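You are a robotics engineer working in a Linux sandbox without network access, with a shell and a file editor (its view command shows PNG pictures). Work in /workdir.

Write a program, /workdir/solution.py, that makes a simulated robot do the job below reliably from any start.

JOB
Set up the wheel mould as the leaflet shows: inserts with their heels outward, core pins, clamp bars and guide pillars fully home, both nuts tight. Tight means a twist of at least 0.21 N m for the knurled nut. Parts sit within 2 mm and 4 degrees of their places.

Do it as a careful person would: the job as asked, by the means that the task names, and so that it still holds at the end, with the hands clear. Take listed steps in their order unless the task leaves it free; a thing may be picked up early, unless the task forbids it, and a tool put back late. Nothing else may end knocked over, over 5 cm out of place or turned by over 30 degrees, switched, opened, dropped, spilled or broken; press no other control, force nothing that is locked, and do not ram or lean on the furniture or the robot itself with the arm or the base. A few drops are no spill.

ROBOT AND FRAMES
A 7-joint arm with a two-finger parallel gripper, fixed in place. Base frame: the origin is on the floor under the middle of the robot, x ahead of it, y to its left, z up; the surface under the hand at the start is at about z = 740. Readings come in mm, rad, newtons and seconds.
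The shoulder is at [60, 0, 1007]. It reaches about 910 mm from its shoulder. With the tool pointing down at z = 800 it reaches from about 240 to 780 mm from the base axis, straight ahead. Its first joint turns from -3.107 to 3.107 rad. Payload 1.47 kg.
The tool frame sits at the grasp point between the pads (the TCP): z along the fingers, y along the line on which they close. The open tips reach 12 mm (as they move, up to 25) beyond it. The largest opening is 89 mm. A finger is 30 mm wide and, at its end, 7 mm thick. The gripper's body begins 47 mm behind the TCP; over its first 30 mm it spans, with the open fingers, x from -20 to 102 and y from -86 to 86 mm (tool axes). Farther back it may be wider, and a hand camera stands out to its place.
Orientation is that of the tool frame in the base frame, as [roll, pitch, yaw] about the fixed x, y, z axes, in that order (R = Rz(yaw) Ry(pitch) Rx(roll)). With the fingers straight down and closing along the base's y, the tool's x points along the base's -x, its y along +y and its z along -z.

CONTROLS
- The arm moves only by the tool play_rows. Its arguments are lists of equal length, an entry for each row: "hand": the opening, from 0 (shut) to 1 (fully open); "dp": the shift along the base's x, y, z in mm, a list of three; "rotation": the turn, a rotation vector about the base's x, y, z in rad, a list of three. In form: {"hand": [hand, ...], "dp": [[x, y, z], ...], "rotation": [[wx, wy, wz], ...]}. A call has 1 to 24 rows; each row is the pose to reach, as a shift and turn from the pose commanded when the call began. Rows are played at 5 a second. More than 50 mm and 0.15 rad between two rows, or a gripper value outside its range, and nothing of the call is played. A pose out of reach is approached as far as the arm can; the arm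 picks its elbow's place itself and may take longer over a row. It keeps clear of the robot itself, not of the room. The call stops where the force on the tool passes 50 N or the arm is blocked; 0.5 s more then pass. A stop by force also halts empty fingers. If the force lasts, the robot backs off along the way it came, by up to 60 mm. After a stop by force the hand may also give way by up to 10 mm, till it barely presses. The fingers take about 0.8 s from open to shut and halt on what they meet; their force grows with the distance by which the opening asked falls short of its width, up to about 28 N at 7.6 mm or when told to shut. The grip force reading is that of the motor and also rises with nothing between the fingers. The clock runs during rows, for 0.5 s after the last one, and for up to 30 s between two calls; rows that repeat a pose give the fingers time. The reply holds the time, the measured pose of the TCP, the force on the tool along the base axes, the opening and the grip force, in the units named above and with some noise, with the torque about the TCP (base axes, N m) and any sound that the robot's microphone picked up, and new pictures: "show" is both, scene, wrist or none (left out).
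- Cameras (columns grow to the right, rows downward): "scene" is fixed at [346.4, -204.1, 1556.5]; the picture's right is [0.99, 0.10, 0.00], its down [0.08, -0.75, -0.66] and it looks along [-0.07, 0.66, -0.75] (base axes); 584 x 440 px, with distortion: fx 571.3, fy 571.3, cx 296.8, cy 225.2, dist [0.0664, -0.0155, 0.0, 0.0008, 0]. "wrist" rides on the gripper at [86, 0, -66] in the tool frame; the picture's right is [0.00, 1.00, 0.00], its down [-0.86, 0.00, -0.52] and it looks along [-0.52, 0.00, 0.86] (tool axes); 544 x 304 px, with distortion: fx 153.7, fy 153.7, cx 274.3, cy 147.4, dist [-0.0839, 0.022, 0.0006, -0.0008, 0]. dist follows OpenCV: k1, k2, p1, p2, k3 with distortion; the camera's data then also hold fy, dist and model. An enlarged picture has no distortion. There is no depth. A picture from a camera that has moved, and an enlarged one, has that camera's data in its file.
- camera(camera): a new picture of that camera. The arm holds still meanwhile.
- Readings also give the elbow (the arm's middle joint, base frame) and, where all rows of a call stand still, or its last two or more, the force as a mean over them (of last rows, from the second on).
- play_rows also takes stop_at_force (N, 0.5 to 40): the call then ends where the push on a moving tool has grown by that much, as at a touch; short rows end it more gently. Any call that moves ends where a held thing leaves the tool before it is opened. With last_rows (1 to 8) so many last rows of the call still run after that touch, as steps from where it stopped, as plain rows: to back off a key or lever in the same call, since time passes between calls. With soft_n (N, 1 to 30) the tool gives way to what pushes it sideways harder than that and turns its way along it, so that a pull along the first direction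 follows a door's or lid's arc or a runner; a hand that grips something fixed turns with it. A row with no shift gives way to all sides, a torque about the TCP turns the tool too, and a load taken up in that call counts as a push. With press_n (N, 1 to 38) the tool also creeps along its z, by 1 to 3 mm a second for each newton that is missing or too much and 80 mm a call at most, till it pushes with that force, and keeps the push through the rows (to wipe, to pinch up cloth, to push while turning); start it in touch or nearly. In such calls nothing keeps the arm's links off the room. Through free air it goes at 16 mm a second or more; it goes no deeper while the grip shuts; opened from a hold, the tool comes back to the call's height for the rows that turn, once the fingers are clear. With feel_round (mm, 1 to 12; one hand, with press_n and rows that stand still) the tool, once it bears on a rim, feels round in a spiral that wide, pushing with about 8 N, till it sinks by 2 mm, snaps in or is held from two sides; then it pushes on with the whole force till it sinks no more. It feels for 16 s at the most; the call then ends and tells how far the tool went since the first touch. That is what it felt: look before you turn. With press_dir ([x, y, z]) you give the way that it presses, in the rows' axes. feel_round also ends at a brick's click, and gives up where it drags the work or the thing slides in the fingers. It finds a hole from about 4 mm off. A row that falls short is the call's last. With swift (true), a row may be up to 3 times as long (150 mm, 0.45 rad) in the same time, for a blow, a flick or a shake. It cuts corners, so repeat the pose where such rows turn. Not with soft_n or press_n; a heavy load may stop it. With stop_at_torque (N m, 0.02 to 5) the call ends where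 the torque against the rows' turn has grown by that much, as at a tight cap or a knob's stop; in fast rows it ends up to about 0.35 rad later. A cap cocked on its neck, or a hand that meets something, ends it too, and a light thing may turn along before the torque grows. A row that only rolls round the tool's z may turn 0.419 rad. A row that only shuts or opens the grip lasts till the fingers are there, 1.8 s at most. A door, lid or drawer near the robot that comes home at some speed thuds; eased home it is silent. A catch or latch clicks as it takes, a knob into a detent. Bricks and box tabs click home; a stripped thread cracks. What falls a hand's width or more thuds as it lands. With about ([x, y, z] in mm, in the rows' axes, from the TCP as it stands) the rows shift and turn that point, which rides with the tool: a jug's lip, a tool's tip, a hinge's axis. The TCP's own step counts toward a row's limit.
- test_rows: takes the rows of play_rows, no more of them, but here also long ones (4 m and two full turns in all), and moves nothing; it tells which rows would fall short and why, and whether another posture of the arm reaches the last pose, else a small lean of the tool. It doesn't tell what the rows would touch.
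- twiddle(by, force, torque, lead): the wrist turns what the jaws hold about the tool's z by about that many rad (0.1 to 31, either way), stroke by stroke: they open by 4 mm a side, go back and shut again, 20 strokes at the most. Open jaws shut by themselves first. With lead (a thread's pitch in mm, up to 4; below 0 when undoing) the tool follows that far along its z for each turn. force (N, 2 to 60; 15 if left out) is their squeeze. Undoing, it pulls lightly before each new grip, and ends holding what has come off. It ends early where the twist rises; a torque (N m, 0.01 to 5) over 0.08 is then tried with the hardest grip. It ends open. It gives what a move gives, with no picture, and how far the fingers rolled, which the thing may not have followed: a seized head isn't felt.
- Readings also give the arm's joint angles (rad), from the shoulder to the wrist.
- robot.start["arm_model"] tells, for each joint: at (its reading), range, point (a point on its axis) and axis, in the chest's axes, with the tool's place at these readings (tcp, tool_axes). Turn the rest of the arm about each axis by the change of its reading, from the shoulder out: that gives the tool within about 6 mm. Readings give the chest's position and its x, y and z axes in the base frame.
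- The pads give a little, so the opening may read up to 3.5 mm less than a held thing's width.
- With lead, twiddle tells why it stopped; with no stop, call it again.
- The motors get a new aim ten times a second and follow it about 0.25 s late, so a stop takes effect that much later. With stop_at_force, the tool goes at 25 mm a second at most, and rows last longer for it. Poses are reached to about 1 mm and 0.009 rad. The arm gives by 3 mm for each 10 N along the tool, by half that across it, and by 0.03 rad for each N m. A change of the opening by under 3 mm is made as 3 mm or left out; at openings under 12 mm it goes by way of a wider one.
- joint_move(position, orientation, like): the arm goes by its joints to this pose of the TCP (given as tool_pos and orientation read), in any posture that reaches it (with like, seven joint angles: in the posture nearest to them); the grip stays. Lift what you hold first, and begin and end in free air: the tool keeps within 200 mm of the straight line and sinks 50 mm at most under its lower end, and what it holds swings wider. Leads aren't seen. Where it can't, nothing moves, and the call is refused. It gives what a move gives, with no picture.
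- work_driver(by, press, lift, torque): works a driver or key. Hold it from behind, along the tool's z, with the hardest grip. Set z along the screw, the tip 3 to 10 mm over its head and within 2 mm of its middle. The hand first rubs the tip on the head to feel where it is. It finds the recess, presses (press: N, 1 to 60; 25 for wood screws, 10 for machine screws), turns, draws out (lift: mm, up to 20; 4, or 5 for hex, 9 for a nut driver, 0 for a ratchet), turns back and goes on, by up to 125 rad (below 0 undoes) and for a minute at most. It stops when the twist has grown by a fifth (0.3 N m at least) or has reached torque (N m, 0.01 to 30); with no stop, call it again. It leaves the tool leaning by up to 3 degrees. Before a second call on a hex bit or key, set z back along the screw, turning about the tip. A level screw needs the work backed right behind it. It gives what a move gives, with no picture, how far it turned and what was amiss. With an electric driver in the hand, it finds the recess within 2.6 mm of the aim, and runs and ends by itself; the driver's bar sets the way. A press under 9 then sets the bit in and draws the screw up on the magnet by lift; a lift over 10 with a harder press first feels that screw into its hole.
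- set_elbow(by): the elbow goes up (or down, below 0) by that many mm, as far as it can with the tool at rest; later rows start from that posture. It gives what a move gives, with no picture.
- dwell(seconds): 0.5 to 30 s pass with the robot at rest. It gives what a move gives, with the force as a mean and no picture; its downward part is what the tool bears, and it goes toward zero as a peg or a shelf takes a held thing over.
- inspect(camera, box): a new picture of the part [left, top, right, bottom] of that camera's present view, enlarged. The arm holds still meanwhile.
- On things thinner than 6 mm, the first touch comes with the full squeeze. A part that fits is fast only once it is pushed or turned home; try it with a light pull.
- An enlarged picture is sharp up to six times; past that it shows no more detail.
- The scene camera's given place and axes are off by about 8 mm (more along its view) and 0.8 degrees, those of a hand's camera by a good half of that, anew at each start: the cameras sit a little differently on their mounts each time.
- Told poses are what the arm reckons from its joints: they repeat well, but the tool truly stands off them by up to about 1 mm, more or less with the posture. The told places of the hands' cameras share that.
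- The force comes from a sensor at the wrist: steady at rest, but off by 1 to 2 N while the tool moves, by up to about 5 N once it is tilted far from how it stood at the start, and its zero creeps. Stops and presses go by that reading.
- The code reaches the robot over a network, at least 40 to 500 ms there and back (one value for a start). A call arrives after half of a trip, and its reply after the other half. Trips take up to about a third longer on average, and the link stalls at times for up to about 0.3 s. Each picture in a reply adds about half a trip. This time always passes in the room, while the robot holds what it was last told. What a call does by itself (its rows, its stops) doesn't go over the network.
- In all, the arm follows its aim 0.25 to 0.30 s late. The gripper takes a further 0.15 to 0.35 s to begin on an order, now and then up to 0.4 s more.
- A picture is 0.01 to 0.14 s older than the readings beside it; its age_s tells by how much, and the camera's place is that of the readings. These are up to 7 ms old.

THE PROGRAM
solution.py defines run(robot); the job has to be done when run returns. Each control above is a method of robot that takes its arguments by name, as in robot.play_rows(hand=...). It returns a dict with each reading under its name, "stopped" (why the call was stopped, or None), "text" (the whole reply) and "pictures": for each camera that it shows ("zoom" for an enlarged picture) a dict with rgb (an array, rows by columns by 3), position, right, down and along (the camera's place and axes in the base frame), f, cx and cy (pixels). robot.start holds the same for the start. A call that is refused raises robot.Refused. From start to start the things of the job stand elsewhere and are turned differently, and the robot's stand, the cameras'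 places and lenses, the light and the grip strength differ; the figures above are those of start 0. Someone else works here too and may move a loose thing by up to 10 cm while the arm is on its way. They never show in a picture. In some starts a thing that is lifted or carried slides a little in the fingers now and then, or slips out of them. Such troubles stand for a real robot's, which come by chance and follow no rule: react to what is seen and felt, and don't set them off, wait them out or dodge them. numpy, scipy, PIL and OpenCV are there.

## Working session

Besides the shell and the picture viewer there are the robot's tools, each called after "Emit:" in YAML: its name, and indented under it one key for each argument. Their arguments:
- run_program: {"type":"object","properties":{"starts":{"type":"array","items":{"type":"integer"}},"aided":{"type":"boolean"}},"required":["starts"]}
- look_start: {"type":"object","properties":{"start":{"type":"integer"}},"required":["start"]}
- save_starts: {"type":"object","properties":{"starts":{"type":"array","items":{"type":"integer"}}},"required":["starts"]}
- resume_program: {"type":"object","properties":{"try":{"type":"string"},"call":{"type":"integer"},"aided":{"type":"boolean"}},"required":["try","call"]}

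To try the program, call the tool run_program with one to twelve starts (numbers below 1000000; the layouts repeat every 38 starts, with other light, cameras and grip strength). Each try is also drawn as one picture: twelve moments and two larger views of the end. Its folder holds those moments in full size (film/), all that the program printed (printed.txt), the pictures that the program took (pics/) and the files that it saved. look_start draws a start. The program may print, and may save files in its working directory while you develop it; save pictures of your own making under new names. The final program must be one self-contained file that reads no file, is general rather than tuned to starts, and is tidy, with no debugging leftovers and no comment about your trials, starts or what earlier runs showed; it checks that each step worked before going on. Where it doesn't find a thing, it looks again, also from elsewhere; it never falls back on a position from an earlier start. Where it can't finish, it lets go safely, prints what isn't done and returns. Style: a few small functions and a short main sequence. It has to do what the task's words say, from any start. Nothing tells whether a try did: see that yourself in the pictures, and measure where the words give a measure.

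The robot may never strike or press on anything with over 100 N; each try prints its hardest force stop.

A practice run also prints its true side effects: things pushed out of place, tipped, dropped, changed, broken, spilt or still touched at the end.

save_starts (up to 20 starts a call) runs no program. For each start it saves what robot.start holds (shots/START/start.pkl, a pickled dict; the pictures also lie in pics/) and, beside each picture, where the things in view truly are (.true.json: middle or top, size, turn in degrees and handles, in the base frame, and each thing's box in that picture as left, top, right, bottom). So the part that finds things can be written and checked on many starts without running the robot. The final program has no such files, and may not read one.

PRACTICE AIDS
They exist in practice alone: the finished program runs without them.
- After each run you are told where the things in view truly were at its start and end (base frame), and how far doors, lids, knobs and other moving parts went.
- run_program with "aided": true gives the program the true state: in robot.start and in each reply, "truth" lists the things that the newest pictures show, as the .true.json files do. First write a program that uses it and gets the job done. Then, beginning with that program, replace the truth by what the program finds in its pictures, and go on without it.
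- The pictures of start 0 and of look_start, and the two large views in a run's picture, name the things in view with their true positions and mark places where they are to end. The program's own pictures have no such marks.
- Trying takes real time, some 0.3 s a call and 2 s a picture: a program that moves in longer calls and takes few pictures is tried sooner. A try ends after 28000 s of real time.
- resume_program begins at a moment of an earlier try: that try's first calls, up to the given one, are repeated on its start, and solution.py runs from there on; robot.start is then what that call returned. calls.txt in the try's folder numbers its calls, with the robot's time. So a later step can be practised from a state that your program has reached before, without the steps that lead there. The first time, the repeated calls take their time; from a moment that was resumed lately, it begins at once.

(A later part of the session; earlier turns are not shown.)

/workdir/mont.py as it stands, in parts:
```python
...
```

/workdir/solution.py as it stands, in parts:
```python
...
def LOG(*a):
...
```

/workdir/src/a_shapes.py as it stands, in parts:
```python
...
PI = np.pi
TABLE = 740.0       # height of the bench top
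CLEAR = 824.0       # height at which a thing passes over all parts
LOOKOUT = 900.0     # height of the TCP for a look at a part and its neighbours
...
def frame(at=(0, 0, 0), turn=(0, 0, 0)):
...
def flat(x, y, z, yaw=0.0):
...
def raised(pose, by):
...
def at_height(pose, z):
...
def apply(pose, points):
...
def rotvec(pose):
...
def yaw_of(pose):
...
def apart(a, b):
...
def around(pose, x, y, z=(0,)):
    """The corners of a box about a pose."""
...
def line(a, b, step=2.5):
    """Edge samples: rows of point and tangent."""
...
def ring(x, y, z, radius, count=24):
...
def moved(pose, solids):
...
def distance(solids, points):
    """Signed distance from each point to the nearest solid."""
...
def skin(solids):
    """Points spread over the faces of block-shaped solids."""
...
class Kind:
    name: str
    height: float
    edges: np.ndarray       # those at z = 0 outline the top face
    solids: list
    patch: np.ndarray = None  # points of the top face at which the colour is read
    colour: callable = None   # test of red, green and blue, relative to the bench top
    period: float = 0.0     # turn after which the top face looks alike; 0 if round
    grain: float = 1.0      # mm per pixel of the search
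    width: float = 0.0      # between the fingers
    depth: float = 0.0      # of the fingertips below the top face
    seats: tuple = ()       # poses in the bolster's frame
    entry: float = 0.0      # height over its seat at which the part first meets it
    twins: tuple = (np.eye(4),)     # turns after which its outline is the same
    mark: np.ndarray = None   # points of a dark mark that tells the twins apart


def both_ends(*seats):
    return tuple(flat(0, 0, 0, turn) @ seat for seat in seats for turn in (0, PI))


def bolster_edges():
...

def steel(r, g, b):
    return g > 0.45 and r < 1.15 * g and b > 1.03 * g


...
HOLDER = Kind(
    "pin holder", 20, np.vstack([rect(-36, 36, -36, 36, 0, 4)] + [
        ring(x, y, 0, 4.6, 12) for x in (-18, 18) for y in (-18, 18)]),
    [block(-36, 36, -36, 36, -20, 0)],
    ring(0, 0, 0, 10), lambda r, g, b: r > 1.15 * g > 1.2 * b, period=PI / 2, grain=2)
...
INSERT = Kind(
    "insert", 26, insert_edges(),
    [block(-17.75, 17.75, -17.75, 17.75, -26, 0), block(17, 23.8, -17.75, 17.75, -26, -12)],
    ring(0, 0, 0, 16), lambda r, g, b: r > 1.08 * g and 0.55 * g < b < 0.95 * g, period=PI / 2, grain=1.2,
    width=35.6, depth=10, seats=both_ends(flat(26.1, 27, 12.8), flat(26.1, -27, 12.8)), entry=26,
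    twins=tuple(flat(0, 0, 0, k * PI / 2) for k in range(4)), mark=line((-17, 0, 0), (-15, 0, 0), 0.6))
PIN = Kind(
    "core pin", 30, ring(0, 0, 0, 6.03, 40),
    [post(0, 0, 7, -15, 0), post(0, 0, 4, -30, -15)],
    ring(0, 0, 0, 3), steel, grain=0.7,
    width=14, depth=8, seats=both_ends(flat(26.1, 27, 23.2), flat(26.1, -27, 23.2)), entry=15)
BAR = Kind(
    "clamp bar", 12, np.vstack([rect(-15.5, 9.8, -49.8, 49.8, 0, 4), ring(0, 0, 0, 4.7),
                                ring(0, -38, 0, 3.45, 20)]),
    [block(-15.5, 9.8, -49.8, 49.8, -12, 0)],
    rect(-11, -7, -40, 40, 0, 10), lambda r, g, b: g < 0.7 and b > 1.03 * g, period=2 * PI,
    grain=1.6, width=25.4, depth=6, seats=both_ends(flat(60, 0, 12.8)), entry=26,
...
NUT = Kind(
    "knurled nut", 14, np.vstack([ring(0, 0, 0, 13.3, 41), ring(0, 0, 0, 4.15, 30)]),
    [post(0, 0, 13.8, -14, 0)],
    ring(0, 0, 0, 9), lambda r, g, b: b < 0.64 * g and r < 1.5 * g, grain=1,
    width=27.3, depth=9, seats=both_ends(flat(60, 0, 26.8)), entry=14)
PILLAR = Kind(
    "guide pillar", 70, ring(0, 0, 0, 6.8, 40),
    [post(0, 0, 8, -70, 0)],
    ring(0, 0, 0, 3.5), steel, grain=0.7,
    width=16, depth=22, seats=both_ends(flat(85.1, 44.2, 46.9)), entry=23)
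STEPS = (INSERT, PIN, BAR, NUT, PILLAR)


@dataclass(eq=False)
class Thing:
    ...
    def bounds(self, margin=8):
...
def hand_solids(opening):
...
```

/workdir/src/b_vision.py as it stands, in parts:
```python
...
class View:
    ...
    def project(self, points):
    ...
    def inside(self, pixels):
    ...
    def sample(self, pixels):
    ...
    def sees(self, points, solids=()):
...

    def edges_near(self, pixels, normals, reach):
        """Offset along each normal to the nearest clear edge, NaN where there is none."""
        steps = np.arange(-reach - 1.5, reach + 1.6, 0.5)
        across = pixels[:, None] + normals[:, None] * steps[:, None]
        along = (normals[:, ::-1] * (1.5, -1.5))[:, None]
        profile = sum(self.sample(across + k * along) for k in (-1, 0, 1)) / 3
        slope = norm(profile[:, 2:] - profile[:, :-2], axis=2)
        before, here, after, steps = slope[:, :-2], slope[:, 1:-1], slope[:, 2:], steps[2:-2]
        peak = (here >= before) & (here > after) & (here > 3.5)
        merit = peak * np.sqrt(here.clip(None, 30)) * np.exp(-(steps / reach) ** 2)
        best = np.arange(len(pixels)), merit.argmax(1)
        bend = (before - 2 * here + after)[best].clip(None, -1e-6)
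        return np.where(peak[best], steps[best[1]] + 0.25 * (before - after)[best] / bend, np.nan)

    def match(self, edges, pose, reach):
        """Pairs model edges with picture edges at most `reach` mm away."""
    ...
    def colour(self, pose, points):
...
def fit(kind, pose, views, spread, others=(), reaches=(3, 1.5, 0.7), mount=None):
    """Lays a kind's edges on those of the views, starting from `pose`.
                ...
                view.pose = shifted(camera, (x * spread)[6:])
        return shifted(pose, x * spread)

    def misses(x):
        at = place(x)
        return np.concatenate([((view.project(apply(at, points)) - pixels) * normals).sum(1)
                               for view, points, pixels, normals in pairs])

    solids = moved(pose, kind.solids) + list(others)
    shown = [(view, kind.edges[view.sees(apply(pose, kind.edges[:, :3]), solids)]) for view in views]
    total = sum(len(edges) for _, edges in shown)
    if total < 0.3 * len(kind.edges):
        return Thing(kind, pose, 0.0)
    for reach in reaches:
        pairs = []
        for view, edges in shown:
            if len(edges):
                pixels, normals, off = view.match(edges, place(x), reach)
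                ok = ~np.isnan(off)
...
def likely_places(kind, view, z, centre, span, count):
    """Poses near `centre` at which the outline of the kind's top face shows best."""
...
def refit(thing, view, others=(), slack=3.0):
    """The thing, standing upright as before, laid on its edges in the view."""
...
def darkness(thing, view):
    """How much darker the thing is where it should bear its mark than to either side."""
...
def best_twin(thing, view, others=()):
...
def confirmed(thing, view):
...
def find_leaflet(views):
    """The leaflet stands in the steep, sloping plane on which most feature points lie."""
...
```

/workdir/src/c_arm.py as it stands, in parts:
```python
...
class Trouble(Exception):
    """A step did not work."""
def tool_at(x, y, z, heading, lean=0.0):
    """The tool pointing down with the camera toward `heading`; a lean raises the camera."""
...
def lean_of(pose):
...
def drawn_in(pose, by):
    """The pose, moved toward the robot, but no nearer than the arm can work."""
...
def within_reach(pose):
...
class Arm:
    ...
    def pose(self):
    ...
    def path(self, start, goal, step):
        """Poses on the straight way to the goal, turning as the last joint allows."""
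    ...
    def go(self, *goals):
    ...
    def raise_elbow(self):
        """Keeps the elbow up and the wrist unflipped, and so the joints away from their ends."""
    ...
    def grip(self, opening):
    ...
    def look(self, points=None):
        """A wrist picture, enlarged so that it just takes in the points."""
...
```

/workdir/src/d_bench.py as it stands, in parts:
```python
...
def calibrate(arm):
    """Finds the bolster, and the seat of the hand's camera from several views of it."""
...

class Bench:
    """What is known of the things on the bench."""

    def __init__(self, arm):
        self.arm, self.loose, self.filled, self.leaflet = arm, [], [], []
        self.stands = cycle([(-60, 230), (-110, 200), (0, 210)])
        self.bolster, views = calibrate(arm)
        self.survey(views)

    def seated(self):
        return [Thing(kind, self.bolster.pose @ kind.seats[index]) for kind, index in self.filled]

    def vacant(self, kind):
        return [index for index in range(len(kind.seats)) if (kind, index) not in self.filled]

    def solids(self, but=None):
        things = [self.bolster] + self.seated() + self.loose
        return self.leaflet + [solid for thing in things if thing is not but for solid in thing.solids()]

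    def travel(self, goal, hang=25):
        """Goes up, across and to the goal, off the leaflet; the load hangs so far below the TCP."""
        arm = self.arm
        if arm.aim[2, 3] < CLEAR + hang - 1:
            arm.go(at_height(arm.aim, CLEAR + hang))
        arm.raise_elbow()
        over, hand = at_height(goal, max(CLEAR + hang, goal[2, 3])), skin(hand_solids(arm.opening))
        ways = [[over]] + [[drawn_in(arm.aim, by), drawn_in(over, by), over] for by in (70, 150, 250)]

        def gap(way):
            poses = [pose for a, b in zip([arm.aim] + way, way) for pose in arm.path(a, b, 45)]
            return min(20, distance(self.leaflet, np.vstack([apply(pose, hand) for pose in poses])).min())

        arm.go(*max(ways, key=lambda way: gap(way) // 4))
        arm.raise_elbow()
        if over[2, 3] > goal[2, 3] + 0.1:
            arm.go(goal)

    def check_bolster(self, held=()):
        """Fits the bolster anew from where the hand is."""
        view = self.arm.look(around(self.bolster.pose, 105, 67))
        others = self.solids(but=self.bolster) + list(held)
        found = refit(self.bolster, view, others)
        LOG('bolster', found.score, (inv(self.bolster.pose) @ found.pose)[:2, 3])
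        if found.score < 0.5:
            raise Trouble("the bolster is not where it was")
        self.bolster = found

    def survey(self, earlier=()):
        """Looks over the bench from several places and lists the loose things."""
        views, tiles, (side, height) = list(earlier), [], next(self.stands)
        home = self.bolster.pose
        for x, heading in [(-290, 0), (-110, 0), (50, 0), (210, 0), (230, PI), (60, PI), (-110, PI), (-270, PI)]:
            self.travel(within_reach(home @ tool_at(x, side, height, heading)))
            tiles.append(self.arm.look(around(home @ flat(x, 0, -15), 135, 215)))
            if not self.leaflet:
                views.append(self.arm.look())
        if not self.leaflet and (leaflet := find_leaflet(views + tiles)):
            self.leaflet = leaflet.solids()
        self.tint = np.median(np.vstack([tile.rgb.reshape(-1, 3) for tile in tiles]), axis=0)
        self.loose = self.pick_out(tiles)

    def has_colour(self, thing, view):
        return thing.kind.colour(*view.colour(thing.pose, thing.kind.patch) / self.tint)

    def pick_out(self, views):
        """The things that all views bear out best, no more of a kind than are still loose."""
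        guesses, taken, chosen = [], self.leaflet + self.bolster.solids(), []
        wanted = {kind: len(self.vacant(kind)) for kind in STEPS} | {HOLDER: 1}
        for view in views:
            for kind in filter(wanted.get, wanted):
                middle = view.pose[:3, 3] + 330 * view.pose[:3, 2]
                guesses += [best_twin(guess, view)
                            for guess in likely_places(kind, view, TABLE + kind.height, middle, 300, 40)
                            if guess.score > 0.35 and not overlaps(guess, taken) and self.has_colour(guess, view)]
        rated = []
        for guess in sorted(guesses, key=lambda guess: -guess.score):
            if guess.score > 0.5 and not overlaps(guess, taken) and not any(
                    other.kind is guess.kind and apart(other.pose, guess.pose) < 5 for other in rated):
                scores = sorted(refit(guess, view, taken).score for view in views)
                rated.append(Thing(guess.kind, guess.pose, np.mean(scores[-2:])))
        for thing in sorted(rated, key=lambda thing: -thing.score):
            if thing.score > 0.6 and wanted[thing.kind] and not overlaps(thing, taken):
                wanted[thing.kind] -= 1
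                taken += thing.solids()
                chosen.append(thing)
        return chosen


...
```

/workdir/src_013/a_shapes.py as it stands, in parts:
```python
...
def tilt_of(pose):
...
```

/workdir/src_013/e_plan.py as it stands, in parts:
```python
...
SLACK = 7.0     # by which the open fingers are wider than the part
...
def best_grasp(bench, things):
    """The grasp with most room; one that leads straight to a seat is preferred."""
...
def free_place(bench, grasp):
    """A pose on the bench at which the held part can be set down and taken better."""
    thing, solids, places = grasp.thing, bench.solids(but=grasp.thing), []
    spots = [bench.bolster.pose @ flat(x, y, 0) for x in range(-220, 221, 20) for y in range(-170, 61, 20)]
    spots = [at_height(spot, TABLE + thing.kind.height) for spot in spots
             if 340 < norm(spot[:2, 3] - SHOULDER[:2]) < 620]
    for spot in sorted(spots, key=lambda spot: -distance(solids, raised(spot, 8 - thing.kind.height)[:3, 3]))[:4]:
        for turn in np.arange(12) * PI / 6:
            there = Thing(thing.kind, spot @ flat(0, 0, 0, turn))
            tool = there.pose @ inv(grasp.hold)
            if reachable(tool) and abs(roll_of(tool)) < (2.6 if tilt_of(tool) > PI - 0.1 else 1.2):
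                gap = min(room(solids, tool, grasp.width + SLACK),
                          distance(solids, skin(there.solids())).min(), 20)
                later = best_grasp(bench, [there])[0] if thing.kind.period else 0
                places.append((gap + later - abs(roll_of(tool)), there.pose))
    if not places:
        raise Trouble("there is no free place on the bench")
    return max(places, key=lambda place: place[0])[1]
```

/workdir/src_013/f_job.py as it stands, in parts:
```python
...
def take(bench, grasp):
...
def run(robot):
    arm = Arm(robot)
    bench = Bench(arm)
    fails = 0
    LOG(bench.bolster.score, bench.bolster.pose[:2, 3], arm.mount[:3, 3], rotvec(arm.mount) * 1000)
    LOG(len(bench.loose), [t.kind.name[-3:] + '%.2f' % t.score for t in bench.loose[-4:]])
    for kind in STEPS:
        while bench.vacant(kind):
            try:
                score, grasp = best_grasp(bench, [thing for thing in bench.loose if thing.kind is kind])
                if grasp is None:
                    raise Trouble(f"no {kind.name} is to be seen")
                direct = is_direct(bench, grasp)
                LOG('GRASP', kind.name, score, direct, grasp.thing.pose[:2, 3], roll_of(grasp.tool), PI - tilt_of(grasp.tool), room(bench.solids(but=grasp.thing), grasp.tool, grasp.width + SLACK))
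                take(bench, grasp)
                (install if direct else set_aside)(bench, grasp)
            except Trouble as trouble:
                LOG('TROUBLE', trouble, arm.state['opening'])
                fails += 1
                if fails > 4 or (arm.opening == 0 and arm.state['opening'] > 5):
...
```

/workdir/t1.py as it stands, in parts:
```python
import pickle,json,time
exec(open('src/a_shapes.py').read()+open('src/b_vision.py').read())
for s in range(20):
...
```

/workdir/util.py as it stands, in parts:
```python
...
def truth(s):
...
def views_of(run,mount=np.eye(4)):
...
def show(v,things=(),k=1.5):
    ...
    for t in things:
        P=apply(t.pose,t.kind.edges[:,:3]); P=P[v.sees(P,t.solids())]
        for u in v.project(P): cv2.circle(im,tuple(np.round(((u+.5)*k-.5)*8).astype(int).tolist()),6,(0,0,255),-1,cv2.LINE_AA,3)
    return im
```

```bash
cd /workdir && python3 - <<'E'
from util import *
import collections
print(collections.Counter((t.kind.name,round(t.pose[2,3])) for s in range(20) for t in truth(s)))
def sub(f,a,b):
    s=open(f).read(); assert s.count(a)==1,(f,a,s.count(a)); open(f,'w').write(s.replace(a,b))
A,B,C,D,P=['src/'+x for x in('a_shapes.py','b_vision.py','c_arm.py','d_bench.py','e_plan.py')]
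s=open(D).read()
s=s[:s.index('class Bench:')]+'''class Bench:
    """What is known of the things on the bench."""

    def __init__(self, arm):
        self.arm, self.held = arm, None
        self.loose, self.filled, self.leaflet, self.felt = [], [], [], []
        self.stands = cycle([(0, -60, 230, 215), (-40, -110, 200, 270), (40, 0, 210, 270)])
        self.bolster, views = calibrate(arm)
        self.survey(views)
        self.area = Delaunay(np.vstack([thing.bounds()[:, :2] for thing in self.loose + [self.bolster]]))

    def seat(self, kind, index):
        return Thing(kind, self.bolster.pose @ kind.seats[index])

    def vacant(self, kind):
        return [index for index in range(len(kind.seats)) if (kind, index) not in self.filled]

    def waiting(self, kind):
        return [thing for thing in self.loose if thing.kind.part is kind]

    def solids(self, but=None):
        things = [self.bolster] + [self.seat(*place) for place in self.filled] + self.loose
        return self.leaflet + self.felt + [
            solid for thing in things if thing is not but for solid in thing.solids()]

    def travel(self, goal, hang=25):
        """Goes up, across and to the goal, off the leaflet; the load hangs so far below the TCP."""
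        arm = self.arm
        if arm.aim[2, 3] < CLEAR + hang - 1:
            arm.go(at_height(arm.aim, CLEAR + hang))
        arm.raise_elbow()
        over, hand = at_height(goal, max(CLEAR + hang, goal[2, 3])), skin(hand_solids(arm.opening))
        ways = [[over]] + [[drawn_in(arm.aim, by), drawn_in(over, by), over] for by in (70, 150, 250)]

        def gap(way):
            poses = [pose for a, b in zip([arm.aim] + way, way) for pose in arm.path(a, b, 45)]
            return min(20, distance(self.leaflet, np.vstack([apply(pose, hand) for pose in poses])).min())

        arm.go(*max(ways, key=lambda way: gap(way) // 4))
        arm.raise_elbow()
        if over[2, 3] > goal[2, 3] + 0.1:
            arm.go(goal)

    def check_bolster(self, held=()):
        """Fits the bolster anew from where the hand is."""
        view = self.arm.look(around(self.bolster.pose, 105, 67))
        found = refit(self.bolster, view, self.solids(but=self.bolster) + list(held))
        LOG('bolster', found.score, (inv(self.bolster.pose) @ found.pose)[:2, 3])
        if found.score < 0.45:
            raise Trouble("the bolster is not where it was")
        self.bolster = found

    def check_around(self, target):
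        """Makes sure that what stood round the target has not been moved."""
        view = self.arm.look(around(target.pose, 120, 120))
        for thing in self.loose:
            if thing is not target and view.sees(apply(thing.pose, thing.kind.patch[:, :3]), self.solids()).all():
                score = refit(thing, view, self.solids(but=thing)).score
                LOG('around', thing.kind.name, score, apart(thing.pose, target.pose))

    def is_home(self, kind, index):
        """Whether a close look shows a part rightly in this seat."""
        seat = self.seat(kind, index)
        view = self.arm.look(seat.bounds())
        found = fit(kind, seat.pose, [view], (2, 2, 4, 0, 0, 0.02), reaches=(4, 3, 1.5, 0.7, 0.4))
        LOG('SEATED', kind.name, index, found.score, (inv(seat.pose) @ found.pose)[:3, 3], darkness(found, view))
        return confirmed(found, view) and norm(found.pose[:3, 3] - seat.pose[:3, 3]) < 4.5

    def survey(self, earlier=()):
        """Looks over the bench, each time from other places, and lists the loose things."""
        views, tiles, (ahead, side, height, width) = list(earlier), [], next(self.stands)
        home = self.bolster.pose @ flat(ahead, 0, 0)
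        for x, heading in [(-290, 0), (-110, 0), (50, 0), (210, 0), (230, PI), (60, PI), (-110, PI), (-270, PI)]:
            self.travel(within_reach(home @ tool_at(x, side, height, heading)))
            tiles.append(self.arm.look(around(home @ flat(x, 0, -15), 135, width)))
            if not self.leaflet:
                views.append(self.arm.look())
        if not self.leaflet and (leaflet := find_leaflet(views + tiles)):
            self.leaflet = leaflet.solids()
        self.tint = np.median(np.vstack([tile.rgb.reshape(-1, 3) for tile in tiles]), axis=0)
        self.loose = self.pick_out(tiles, (HOLDER,) + STEPS + (() if earlier else FALLEN))
        LOG('survey', len(self.loose), [t.kind.name[-3:] + '%.2f' % t.score for t in self.loose[-4:]])

    def has_colour(self, thing, view):
        return thing.kind.colour(*view.colour(thing.pose, thing.kind.patch) / self.tint)

    def pick_out(self, views, kinds):
        """The things that all views bear out best, no more of a kind than are still loose."""
        guesses, taken, chosen = [], self.leaflet + self.bolster.solids(), []
        wanted = {kind: len(self.vacant(kind)) for kind in STEPS} | {HOLDER: 1}
        for view, kind in product(views, kinds):
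            if wanted[kind.part]:
                middle = view.pose[:3, 3] + 330 * view.pose[:3, 2]
                guesses += [best_twin(guess, view)
                            for guess in likely_places(kind, view, TABLE + kind.height, middle, 300, 40)
                            if guess.score > 0.35 and not overlaps(guess, taken) and self.has_colour(guess, view)]
        rated = []
        for guess in sorted(guesses, key=lambda guess: -guess.score):
            if guess.score > 0.5 and not overlaps(guess, taken) and not any(
                    other.kind is guess.kind and apart(other.pose, guess.pose) < 5 for other in rated):
                scores = sorted(refit(guess, view, taken).score for view in views)
                rated.append(Thing(guess.kind, guess.pose, np.mean(scores[-2:])))
        for thing in sorted(rated, key=lambda thing: -thing.score):
            if thing.score > 0.6 and wanted[thing.kind.part] and not overlaps(thing, taken):
                wanted[thing.kind.part] -= 1
                taken += thing.solids()
                chosen.append(thing)
        return chosen


def overlaps(thing, solids):
    foot = apply(at_height(thing.pose, TABLE + 6), thing.kind.edges[:, :3] * (1, 1, 0))
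    return distance(solids, foot).min() < -1
'''
open(D,'w').write(s)
sub(A,'''    mark: np.ndarray = None   # points of a dark mark that tells the twins apart
''','''    mark: np.ndarray = None   # points of a dark mark that tells the twins apart
    upright: "Kind" = None    # for a round part that lies on its side, with its foot toward x

    @property
    def part(self):
        return self.upright or self
''')
sub(A,"STEPS = (INSERT, PIN, BAR, NUT, PILLAR)\n","STEPS = (INSERT, PIN, BAR, NUT, PILLAR)\nFALLEN = ()\n")
sub(P,"if tilt_of(tool) > PI - 0.1 else 1.2","if lean_of(tool) < 0.1 else 1.2")
sub('src/f_job.py',"PI - tilt_of(grasp.tool)","lean_of(grasp.tool)")
E
cat > exp.py <<'E'

def _run(robot):
    arm = Arm(robot); bench = Bench(arm)
    LOG(bench.bolster.score, bench.bolster.pose[:2, 3], arm.mount[:3, 3], rotvec(arm.mount) * 1000)
    for kind in (PIN, PILLAR, PIN, PILLAR, PIN):
        score, grasp = best_grasp(bench, [t for t in bench.waiting(kind) if not hasattr(t, 'done')])
        grasp.thing.done = 1
        LOG('GRASP', kind.name, grasp.thing.pose[:2, 3])
        try:
            take(bench, grasp)
            arm.go(raised(arm.aim, 84))
            arm.go(raised(arm.aim, -84 + 25))
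            arm.grip(grasp.width + SLACK)
        except Trouble as t:
            LOG('TROUBLE', t)
            arm.grip(grasp.width + SLACK)
        arm.go(at_height(arm.aim, LOOKOUT + 20))
        arm.look(around(at_height(grasp.thing.pose, TABLE), 70, 70)); LOG('PIC')
    bench.survey()
E
sh b.sh && cat exp.py >> solution.py
```

```text
Counter({('insert', 766): 80, ('core pin', 770): 80, ('clamp bar', 752): 40, ('guide pillar', 810): 40, ('knurled nut', 754): 40, ('pin holder', 760): 10})
1065 solution.py
```

Emit:
run_program:
  starts: [15,2]

```text
start 15: the program ran to its end; ended at 196 s after 130 calls; force stops 0; side effects: none; picture: runs/014_start15/film.png
truly, at the start (base frame, mm): cavity insert middle [53.0, 480.0, 753.0], turned -124.0 degrees; core pin middle [245.0, 325.0, 755.0], turned -84.0 degrees; cavity insert middle [135.0, 641.0, 753.0], turned 39.0 degrees; core pin middle [259.0, 386.0, 755.0], turned -125.0 degrees; cavity insert middle [262.0, 579.0, 753.0], turned -106.0 degrees; core pin middle [302.0, 325.0, 755.0], turned -173.0 degrees; cavity insert middle [204.0, 664.0, 753.0], turned -20.0 degrees; core pin middle [505.0, 425.0, 755.0], turned 57.0 degrees; clamp bar middle [414.0, 242.0, 746.0], turned 130.0 degrees; guide pillar middle [242.0, 435.0, 775.0], turned -31.0 degrees; clamp bar middle [379.0, 146.0, 746.0], turned -130.0 degrees; guide pillar middle [131.0, 491.0, 775.0], turned -9.0 degrees; knurled nut middle [356.0, 276.0, 747.0], turned 63.0 degrees; knurled nut middle [628.0, 364.0, 747.0], turned -27.0 degrees; mould bolster middle [359.0, 458.0, 767.0], turned -45.0 degrees
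truly, at the end (base frame, mm): cavity insert middle [53.0, 480.0, 753.0], turned -124.0 degrees; core pin middle [192.0, 362.0, 747.0], turned -124.0 degrees; cavity insert middle [135.0, 641.0, 753.0], turned 39.0 degrees; core pin middle [246.0, 394.0, 747.0], turned -121.0 degrees; cavity insert middle [262.0, 579.0, 753.0], turned -106.0 degrees; core pin middle [302.0, 324.0, 755.0], turned 179.0 degrees; cavity insert middle [204.0, 664.0, 753.0], turned -20.0 degrees; core pin middle [505.0, 425.0, 755.0], turned 57.0 degrees; clamp bar middle [414.0, 242.0, 746.0], turned 130.0 degrees; guide pillar middle [243.0, 435.0, 775.0], turned -31.0 degrees; clamp bar middle [379.0, 146.0, 746.0], turned -130.0 degrees; guide pillar middle [130.0, 492.0, 775.0], turned -9.0 degrees; knurled nut middle [356.0, 276.0, 747.0], turned 63.0 degrees; knurled nut middle [628.0, 364.0, 747.0], turned -27.0 degrees; red tape gun middle [-90.0, 737.0, 769.0], turned -25.0 degrees; shipping label middle [49.0, 834.0, 815.0], turned -45.0 degrees
real 123 calls 131

start 2: the program ran to its end; ended at 207 s after 130 calls; force stops 0; side effects: none; picture: runs/014_start2/film.png
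truly, at the start (base frame, mm): cavity insert middle [151.0, 477.0, 753.0], turned -150.0 degrees; core pin middle [267.0, 657.0, 755.0], turned 98.0 degrees; cavity insert middle [215.0, 762.0, 753.0], turned -28.0 degrees; core pin middle [646.0, 420.0, 755.0], turned -69.0 degrees; cavity insert middle [323.0, 734.0, 753.0], turned 120.0 degrees; core pin middle [570.0, 308.0, 755.0], turned 48.0 degrees; cavity insert middle [81.0, 562.0, 753.0], turned 12.0 degrees; core pin middle [608.0, 390.0, 755.0], turned -33.0 degrees; clamp bar middle [248.0, 463.0, 746.0], turned -138.0 degrees; guide pillar middle [155.0, 584.0, 775.0], turned -71.0 degrees; clamp bar middle [380.0, 337.0, 746.0], turned 111.0 degrees; guide pillar middle [88.0, 650.0, 775.0], turned -24.0 degrees; knurled nut middle [570.0, 487.0, 747.0], turned 149.0 degrees; knurled nut middle [406.0, 253.0, 747.0], turned 104.0 degrees; core pin holder middle [527.0, 407.0, 750.0], turned -45.0 degrees; mould bolster middle [359.0, 529.0, 767.0], turned -45.0 degrees
truly, at the end (base frame, mm): cavity insert middle [151.0, 477.0, 753.0], turned -150.0 degrees; core pin middle [324.0, 656.0, 747.0], turned 25.0 degrees; cavity insert middle [215.0, 762.0, 753.0], turned -28.0 degrees; core pin middle [646.0, 420.0, 755.0], turned -69.0 degrees; cavity insert middle [323.0, 734.0, 753.0], turned 120.0 degrees; core pin middle [570.0, 308.0, 755.0], turned 31.0 degrees; cavity insert middle [81.0, 562.0, 753.0], turned 12.0 degrees; core pin middle [608.0, 390.0, 755.0], turned -11.0 degrees; clamp bar middle [248.0, 463.0, 746.0], turned -138.0 degrees; guide pillar middle [156.0, 584.0, 775.0], turned -65.0 degrees; clamp bar middle [380.0, 337.0, 746.0], turned 111.0 degrees; guide pillar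 middle [89.0, 650.0, 775.0], turned -22.0 degrees; knurled nut middle [570.0, 487.0, 747.0], turned 149.0 degrees; knurled nut middle [406.0, 253.0, 747.0], turned 104.0 degrees; red tape gun middle [-90.0, 808.0, 769.0], turned -25.0 degrees; shipping label middle [49.0, 905.0, 815.0], turned -45.0 degrees
real 127 calls 131
```

```bash
cd /workdir && grep -hE "GRASP|TROUB|SOUND|STOP|PIC|survey" runs/014_start*/log.txt | cut -c1-150; python3 - <<'E'
from util import *
import re
IM=[]
for r in ('014_start15','014_start2'):
    c=[int(re.match(r'\[(\d+)',l).group(1)) for l in open(f'runs/{r}/log.txt') if 'PIC' in l]
    IM.append(np.hstack([cv2.resize(v.rgb[...,::-1],(408,228)) for v in views_of(r) if v.call in c][:4]))
cv2.imwrite('v/a.png',np.vstack(IM))
E
```

```text
[39] survey 15 ['bar0.88', 'pin0.85', 'lar0.82', 'nut0.81']
[39] GRASP core pin [245.86 323.92]
[53] PIC
[53] GRASP guide pillar [131.92 490.43]
[67] PIC
[67] GRASP core pin [303.01 324.49]
[81] PIC
[81] GRASP guide pillar [243.18 434.58]
[95] PIC
[95] GRASP core pin [259.97 384.68]
[109] PIC
[130] survey 15 ['nut0.81', 'pin0.79', 'pin0.70', 'bar0.69']
[37] survey 15 ['nut0.87', 'ert0.86', 'pin0.86', 'bar0.79']
[37] GRASP core pin [570.36 308.07]
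[51] PIC
[51] GRASP guide pillar [ 88.72 649.54]
[65] PIC
[65] GRASP core pin [267.73 656.87]
[79] PIC
[79] GRASP guide pillar [155.78 584.23]
[93] PIC
[93] GRASP core pin [607.8  391.18]
[107] PIC
[130] survey 15 ['pin0.88', 'pin0.85', 'pin0.84', 'nut0.81']
```

View /workdir/v/a.png

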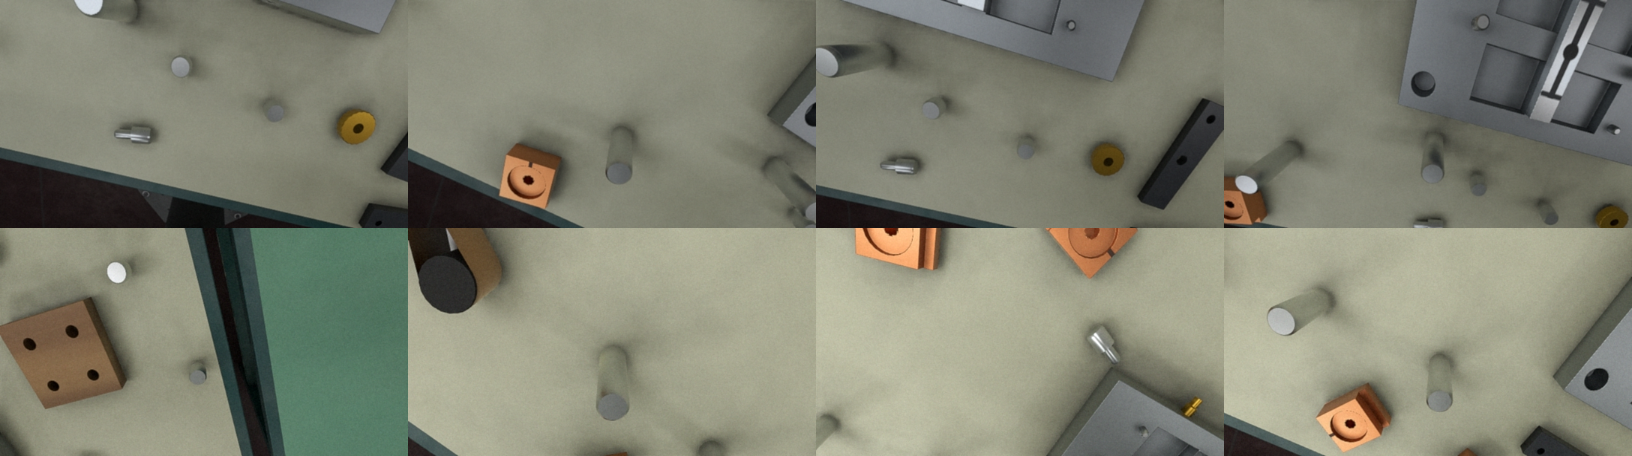

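```bash
cd /workdir && python3 - <<'E'
def sub(f,a,b):
    s=open(f).read(); assert s.count(a)==1,(f,a,s.count(a)); open(f,'w').write(s.replace(a,b))
A,B,C,D,P=['src/'+x for x in('a_shapes.py','b_vision.py','c_arm.py','d_bench.py','e_plan.py')]
sub(A,'''    upright: "Kind" = None    # for a round part that lies on its side, with its foot toward x
''','''    upright: "Kind" = None    # the round part that lies here on its side, its foot toward x
    head: np.ndarray = None   # and the pose of that part's own frame
''')
sub(A,'''def steel(r, g, b):''','''def turned(pose, edges):
    return np.hstack([apply(pose, edges[:, :3]), edges[:, 3:] @ pose[:3, :3].T])


def fallen(kind, middle):
    """A pin or pillar on its side; the origin is on its axis, `middle` mm from its top."""
    head, edges = frame((-middle, 0, 0), (0, -PI / 2, 0)), []
    for at, (radius, _, half), _ in kind.solids:
        top, foot = at[2, 3] + half, at[2, 3] - half
        edges += [line((0, y, top), (0, y, foot), 1.5) for y in (radius, -radius)]
        edges += [ring(0, 0, z, radius - 0.5, 15) for z in (top, foot)]
    edges = turned(head, np.vstack(edges)).round(6)
    return Kind(f"fallen {kind.name}", kind.width / 2, edges, moved(head, kind.solids),
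                ring(0, 0, 0, 4), lambda r, g, b: r < 1.15 * g and b > 0.95 * g, period=2 * PI,
                grain=1.2, width=kind.width, depth=8, upright=kind, head=head)


def steel(r, g, b):''')
sub(A,"FALLEN = ()","FALLEN = (fallen(PIN, 10), fallen(PILLAR, 35))")
sub(B,'''    solids = moved(pose, kind.solids) + list(others)
    shown = [(view, kind.edges[view.sees(apply(pose, kind.edges[:, :3]), solids)]) for view in views]
''','''    shown = [(view, view.edges_of(kind, pose, others)) for view in views]
''')
sub(B,'''    def edges_near(self''','''    def edges_of(self, kind, pose, others):
        """The kind's edges that show; the outline of a fallen part turns with the viewer."""
        edges = kind.edges
        if kind.upright:
            _, y, z = apply(inv(pose), self.pose[:3, 3])
            edges = turned(frame(turn=(np.arctan2(-y, z), 0, 0)), edges)
        return edges[self.sees(apply(pose, edges[:, :3]), moved(pose, kind.solids) + list(others))]

    def edges_near(self''')
sub('util.py',"P=apply(t.pose,t.kind.edges[:,:3]); P=P[v.sees(P,t.solids())]","P=apply(t.pose,v.edges_of(t.kind,t.pose,[])[:,:3])")
open('util.py','a').write('''
import re
def mount_of(run):
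    l0=[l for l in open(f'runs/{run}/log.txt') if re.match(r'\\[\\d+\\] 0\\.\\d',l)][0]
    n=[float(x) for x in re.findall(r'-?\\d+\\.?\\d*',l0)]
    return frame(n[4:7],np.array(n[7:10])/1000),n[2:4]
def crop(v,t,things,r=22,k=7):
    u=v.project(t.pose[:3,3]); im=show(v,things,k); im=cv2.copyMakeBorder(im,r*k,r*k,r*k,r*k,cv2.BORDER_CONSTANT)
    x,y=(u*k).astype(int); return im[y:y+2*r*k,x:x+2*r*k]
''')
E
cat > t1.py <<'E'
from util import *
IM=[]
for run,pins in (('014_start15',[(192,362),(246,394)]),('014_start2',[(324,656)])):
    m,b=mount_of(run); V=[v for v in views_of(run,m) if v.call>109 and v.n=='inspect']
    tint=np.median(np.vstack([t.rgb.reshape(-1,3) for t in V]),axis=0)
    for p in pins:
        row=[]
        for v in V:
            if not v.inside(v.project(np.array([*p,747.]))): continue
            g=likely_places(FALLEN[0],v,747,p,40,1)
            if not g: print('none'); continue
            r=refit(g[0],v); s=likely_places(PIN,v,770,p,40,1)
            print(run,v.call,round(g[0].score,2),round(r.score,2),(r.pose@flat(5,0,0))[:2,3],round(np.degrees(yaw_of(r.pose))),v.colour(r.pose,r.kind.patch)/tint,'standing',[round(refit(x,v).score,2) for x in s])
            row.append(crop(v,r,[r],k=6))
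        IM.append(np.hstack((row+[row[0]*0]*5)[:5]))
cv2.imwrite('v/a.png',np.vstack(IM))
E
python3 t1.py
```

```text
014_start15 113 0.76 0.34 [196.25 364.42] -25 [0.7  0.71 0.71] standing [np.float64(0.57)]
014_start15 115 0.72 0.39 [195.94 358.22] 146 [0.97 0.99 1.09] standing [np.float64(0.75)]
014_start15 118 0.81 0.0 [218.07 385.8 ] -43 [0.42 0.43 0.43] standing [np.float64(0.28)]
014_start15 126 0.75 0.56 [195.44 366.33] 153 [0.83 0.85 0.87] standing [np.float64(0.48)]
014_start15 128 0.82 0.67 [195.39 367.89] 154 [0.74 0.76 0.78] standing [np.float64(0.52)]
014_start15 130 0.53 0.0 [214.88 358.31] 129 [0.36 0.37 0.37] standing []
014_start15 113 0.71 0.46 [244.7 391.4] 137 [0.81 0.82 0.84] standing [np.float64(0.4)]
014_start15 115 0.65 0.52 [242.33 393.02] 137 [0.97 1.   1.09] standing [np.float64(0.75)]
014_start15 118 0.86 0.0 [221.67 383.  ] -43 [0.43 0.44 0.44] standing [np.float64(0.72)]
014_start15 126 0.73 0.65 [244.99 389.62] -24 [1.1  1.12 1.19] standing [np.float64(0.4)]
014_start15 128 0.6 0.51 [244.03 392.53] -26 [0.93 0.95 1.05] standing [np.float64(0.0)]
014_start15 130 0.67 0.57 [257.42 402.78] 130 [1.05 1.06 1.06] standing [np.float64(0.82)]
014_start2 111 0.82 0.58 [327.91 658.7 ] 115 [0.89 0.9  0.89] standing [np.float64(0.75)]
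014_start2 114 0.68 0.45 [330.01 659.1 ] -52 [0.89 0.9  0.93] standing [np.float64(0.92)]
014_start2 126 0.75 0.54 [316.93 652.93] -59 [0.78 0.78 0.77] standing [np.float64(0.55)]
014_start2 128 0.77 0.33 [326.76 656.58] 129 [0.9  0.91 0.91] standing [np.float64(0.32)]
014_start2 130 0.76 0.71 [328.83 646.14] 155 [0.78 0.79 0.77] standing [np.float64(0.52)]
```

View /workdir/v/a.png

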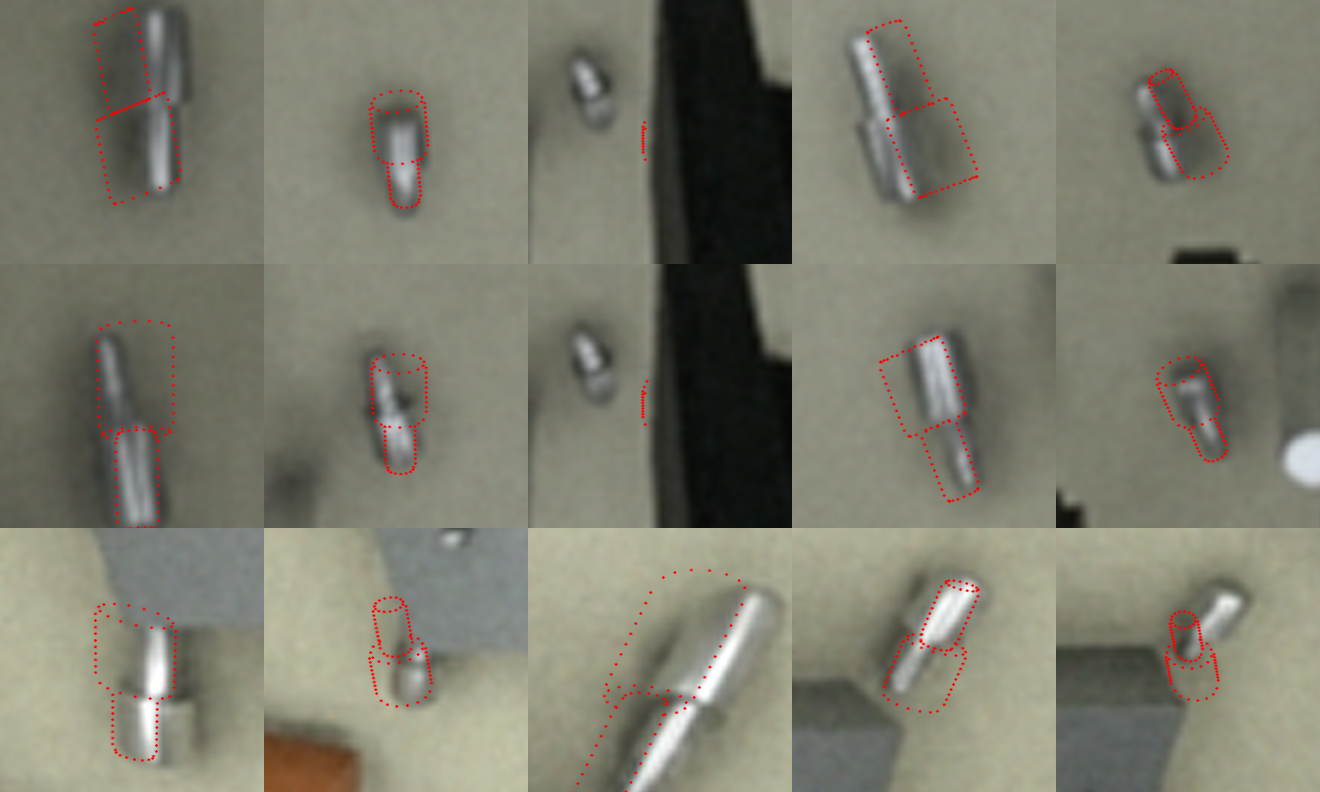

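```bash
cd /workdir && cat > t2.py <<'E'
from util import *
IM=[]
for run,pins in (('014_start15',[(192,362),(246,394)]),('014_start2',[(324,656)])):
    m,b=mount_of(run); V=[v for v in views_of(run,m) if v.call>109 and v.n=='inspect']
    for p in pins:
        row=[];row2=[]
        for v in V:
            if not v.inside(v.project(np.array([*p,747.]))): continue
            rows,cols=np.indices((100,100))*0.6-30
            im=v.sample(v.project(np.stack([p[0]+cols,p[1]+rows,752+0*rows],-1)))
            tint=np.median(v.rgb.reshape(-1,3),axis=0)
            r,g,bl=(im/tint).transpose(2,0,1)
            f=((bl/(g+1e-3)-1)/0.15).clip(0,1)
            row.append(cv2.resize(im[...,::-1].astype(np.uint8),None,fx=2.2,fy=2.2)); row2.append(cv2.resize(cv2.cvtColor((f*255).astype(np.uint8),8),None,fx=2.2,fy=2.2))
        IM.append(np.hstack((row+[row[0]*0]*6)[:6])[:,:]); IM.append(np.hstack((row2+[row[0]*0]*6)[:6]))
cv2.imwrite('v/a.png',cv2.resize(np.vstack(IM),None,fx=0.75,fy=0.75))
E
python3 t2.py
```

```text
(no output)
```

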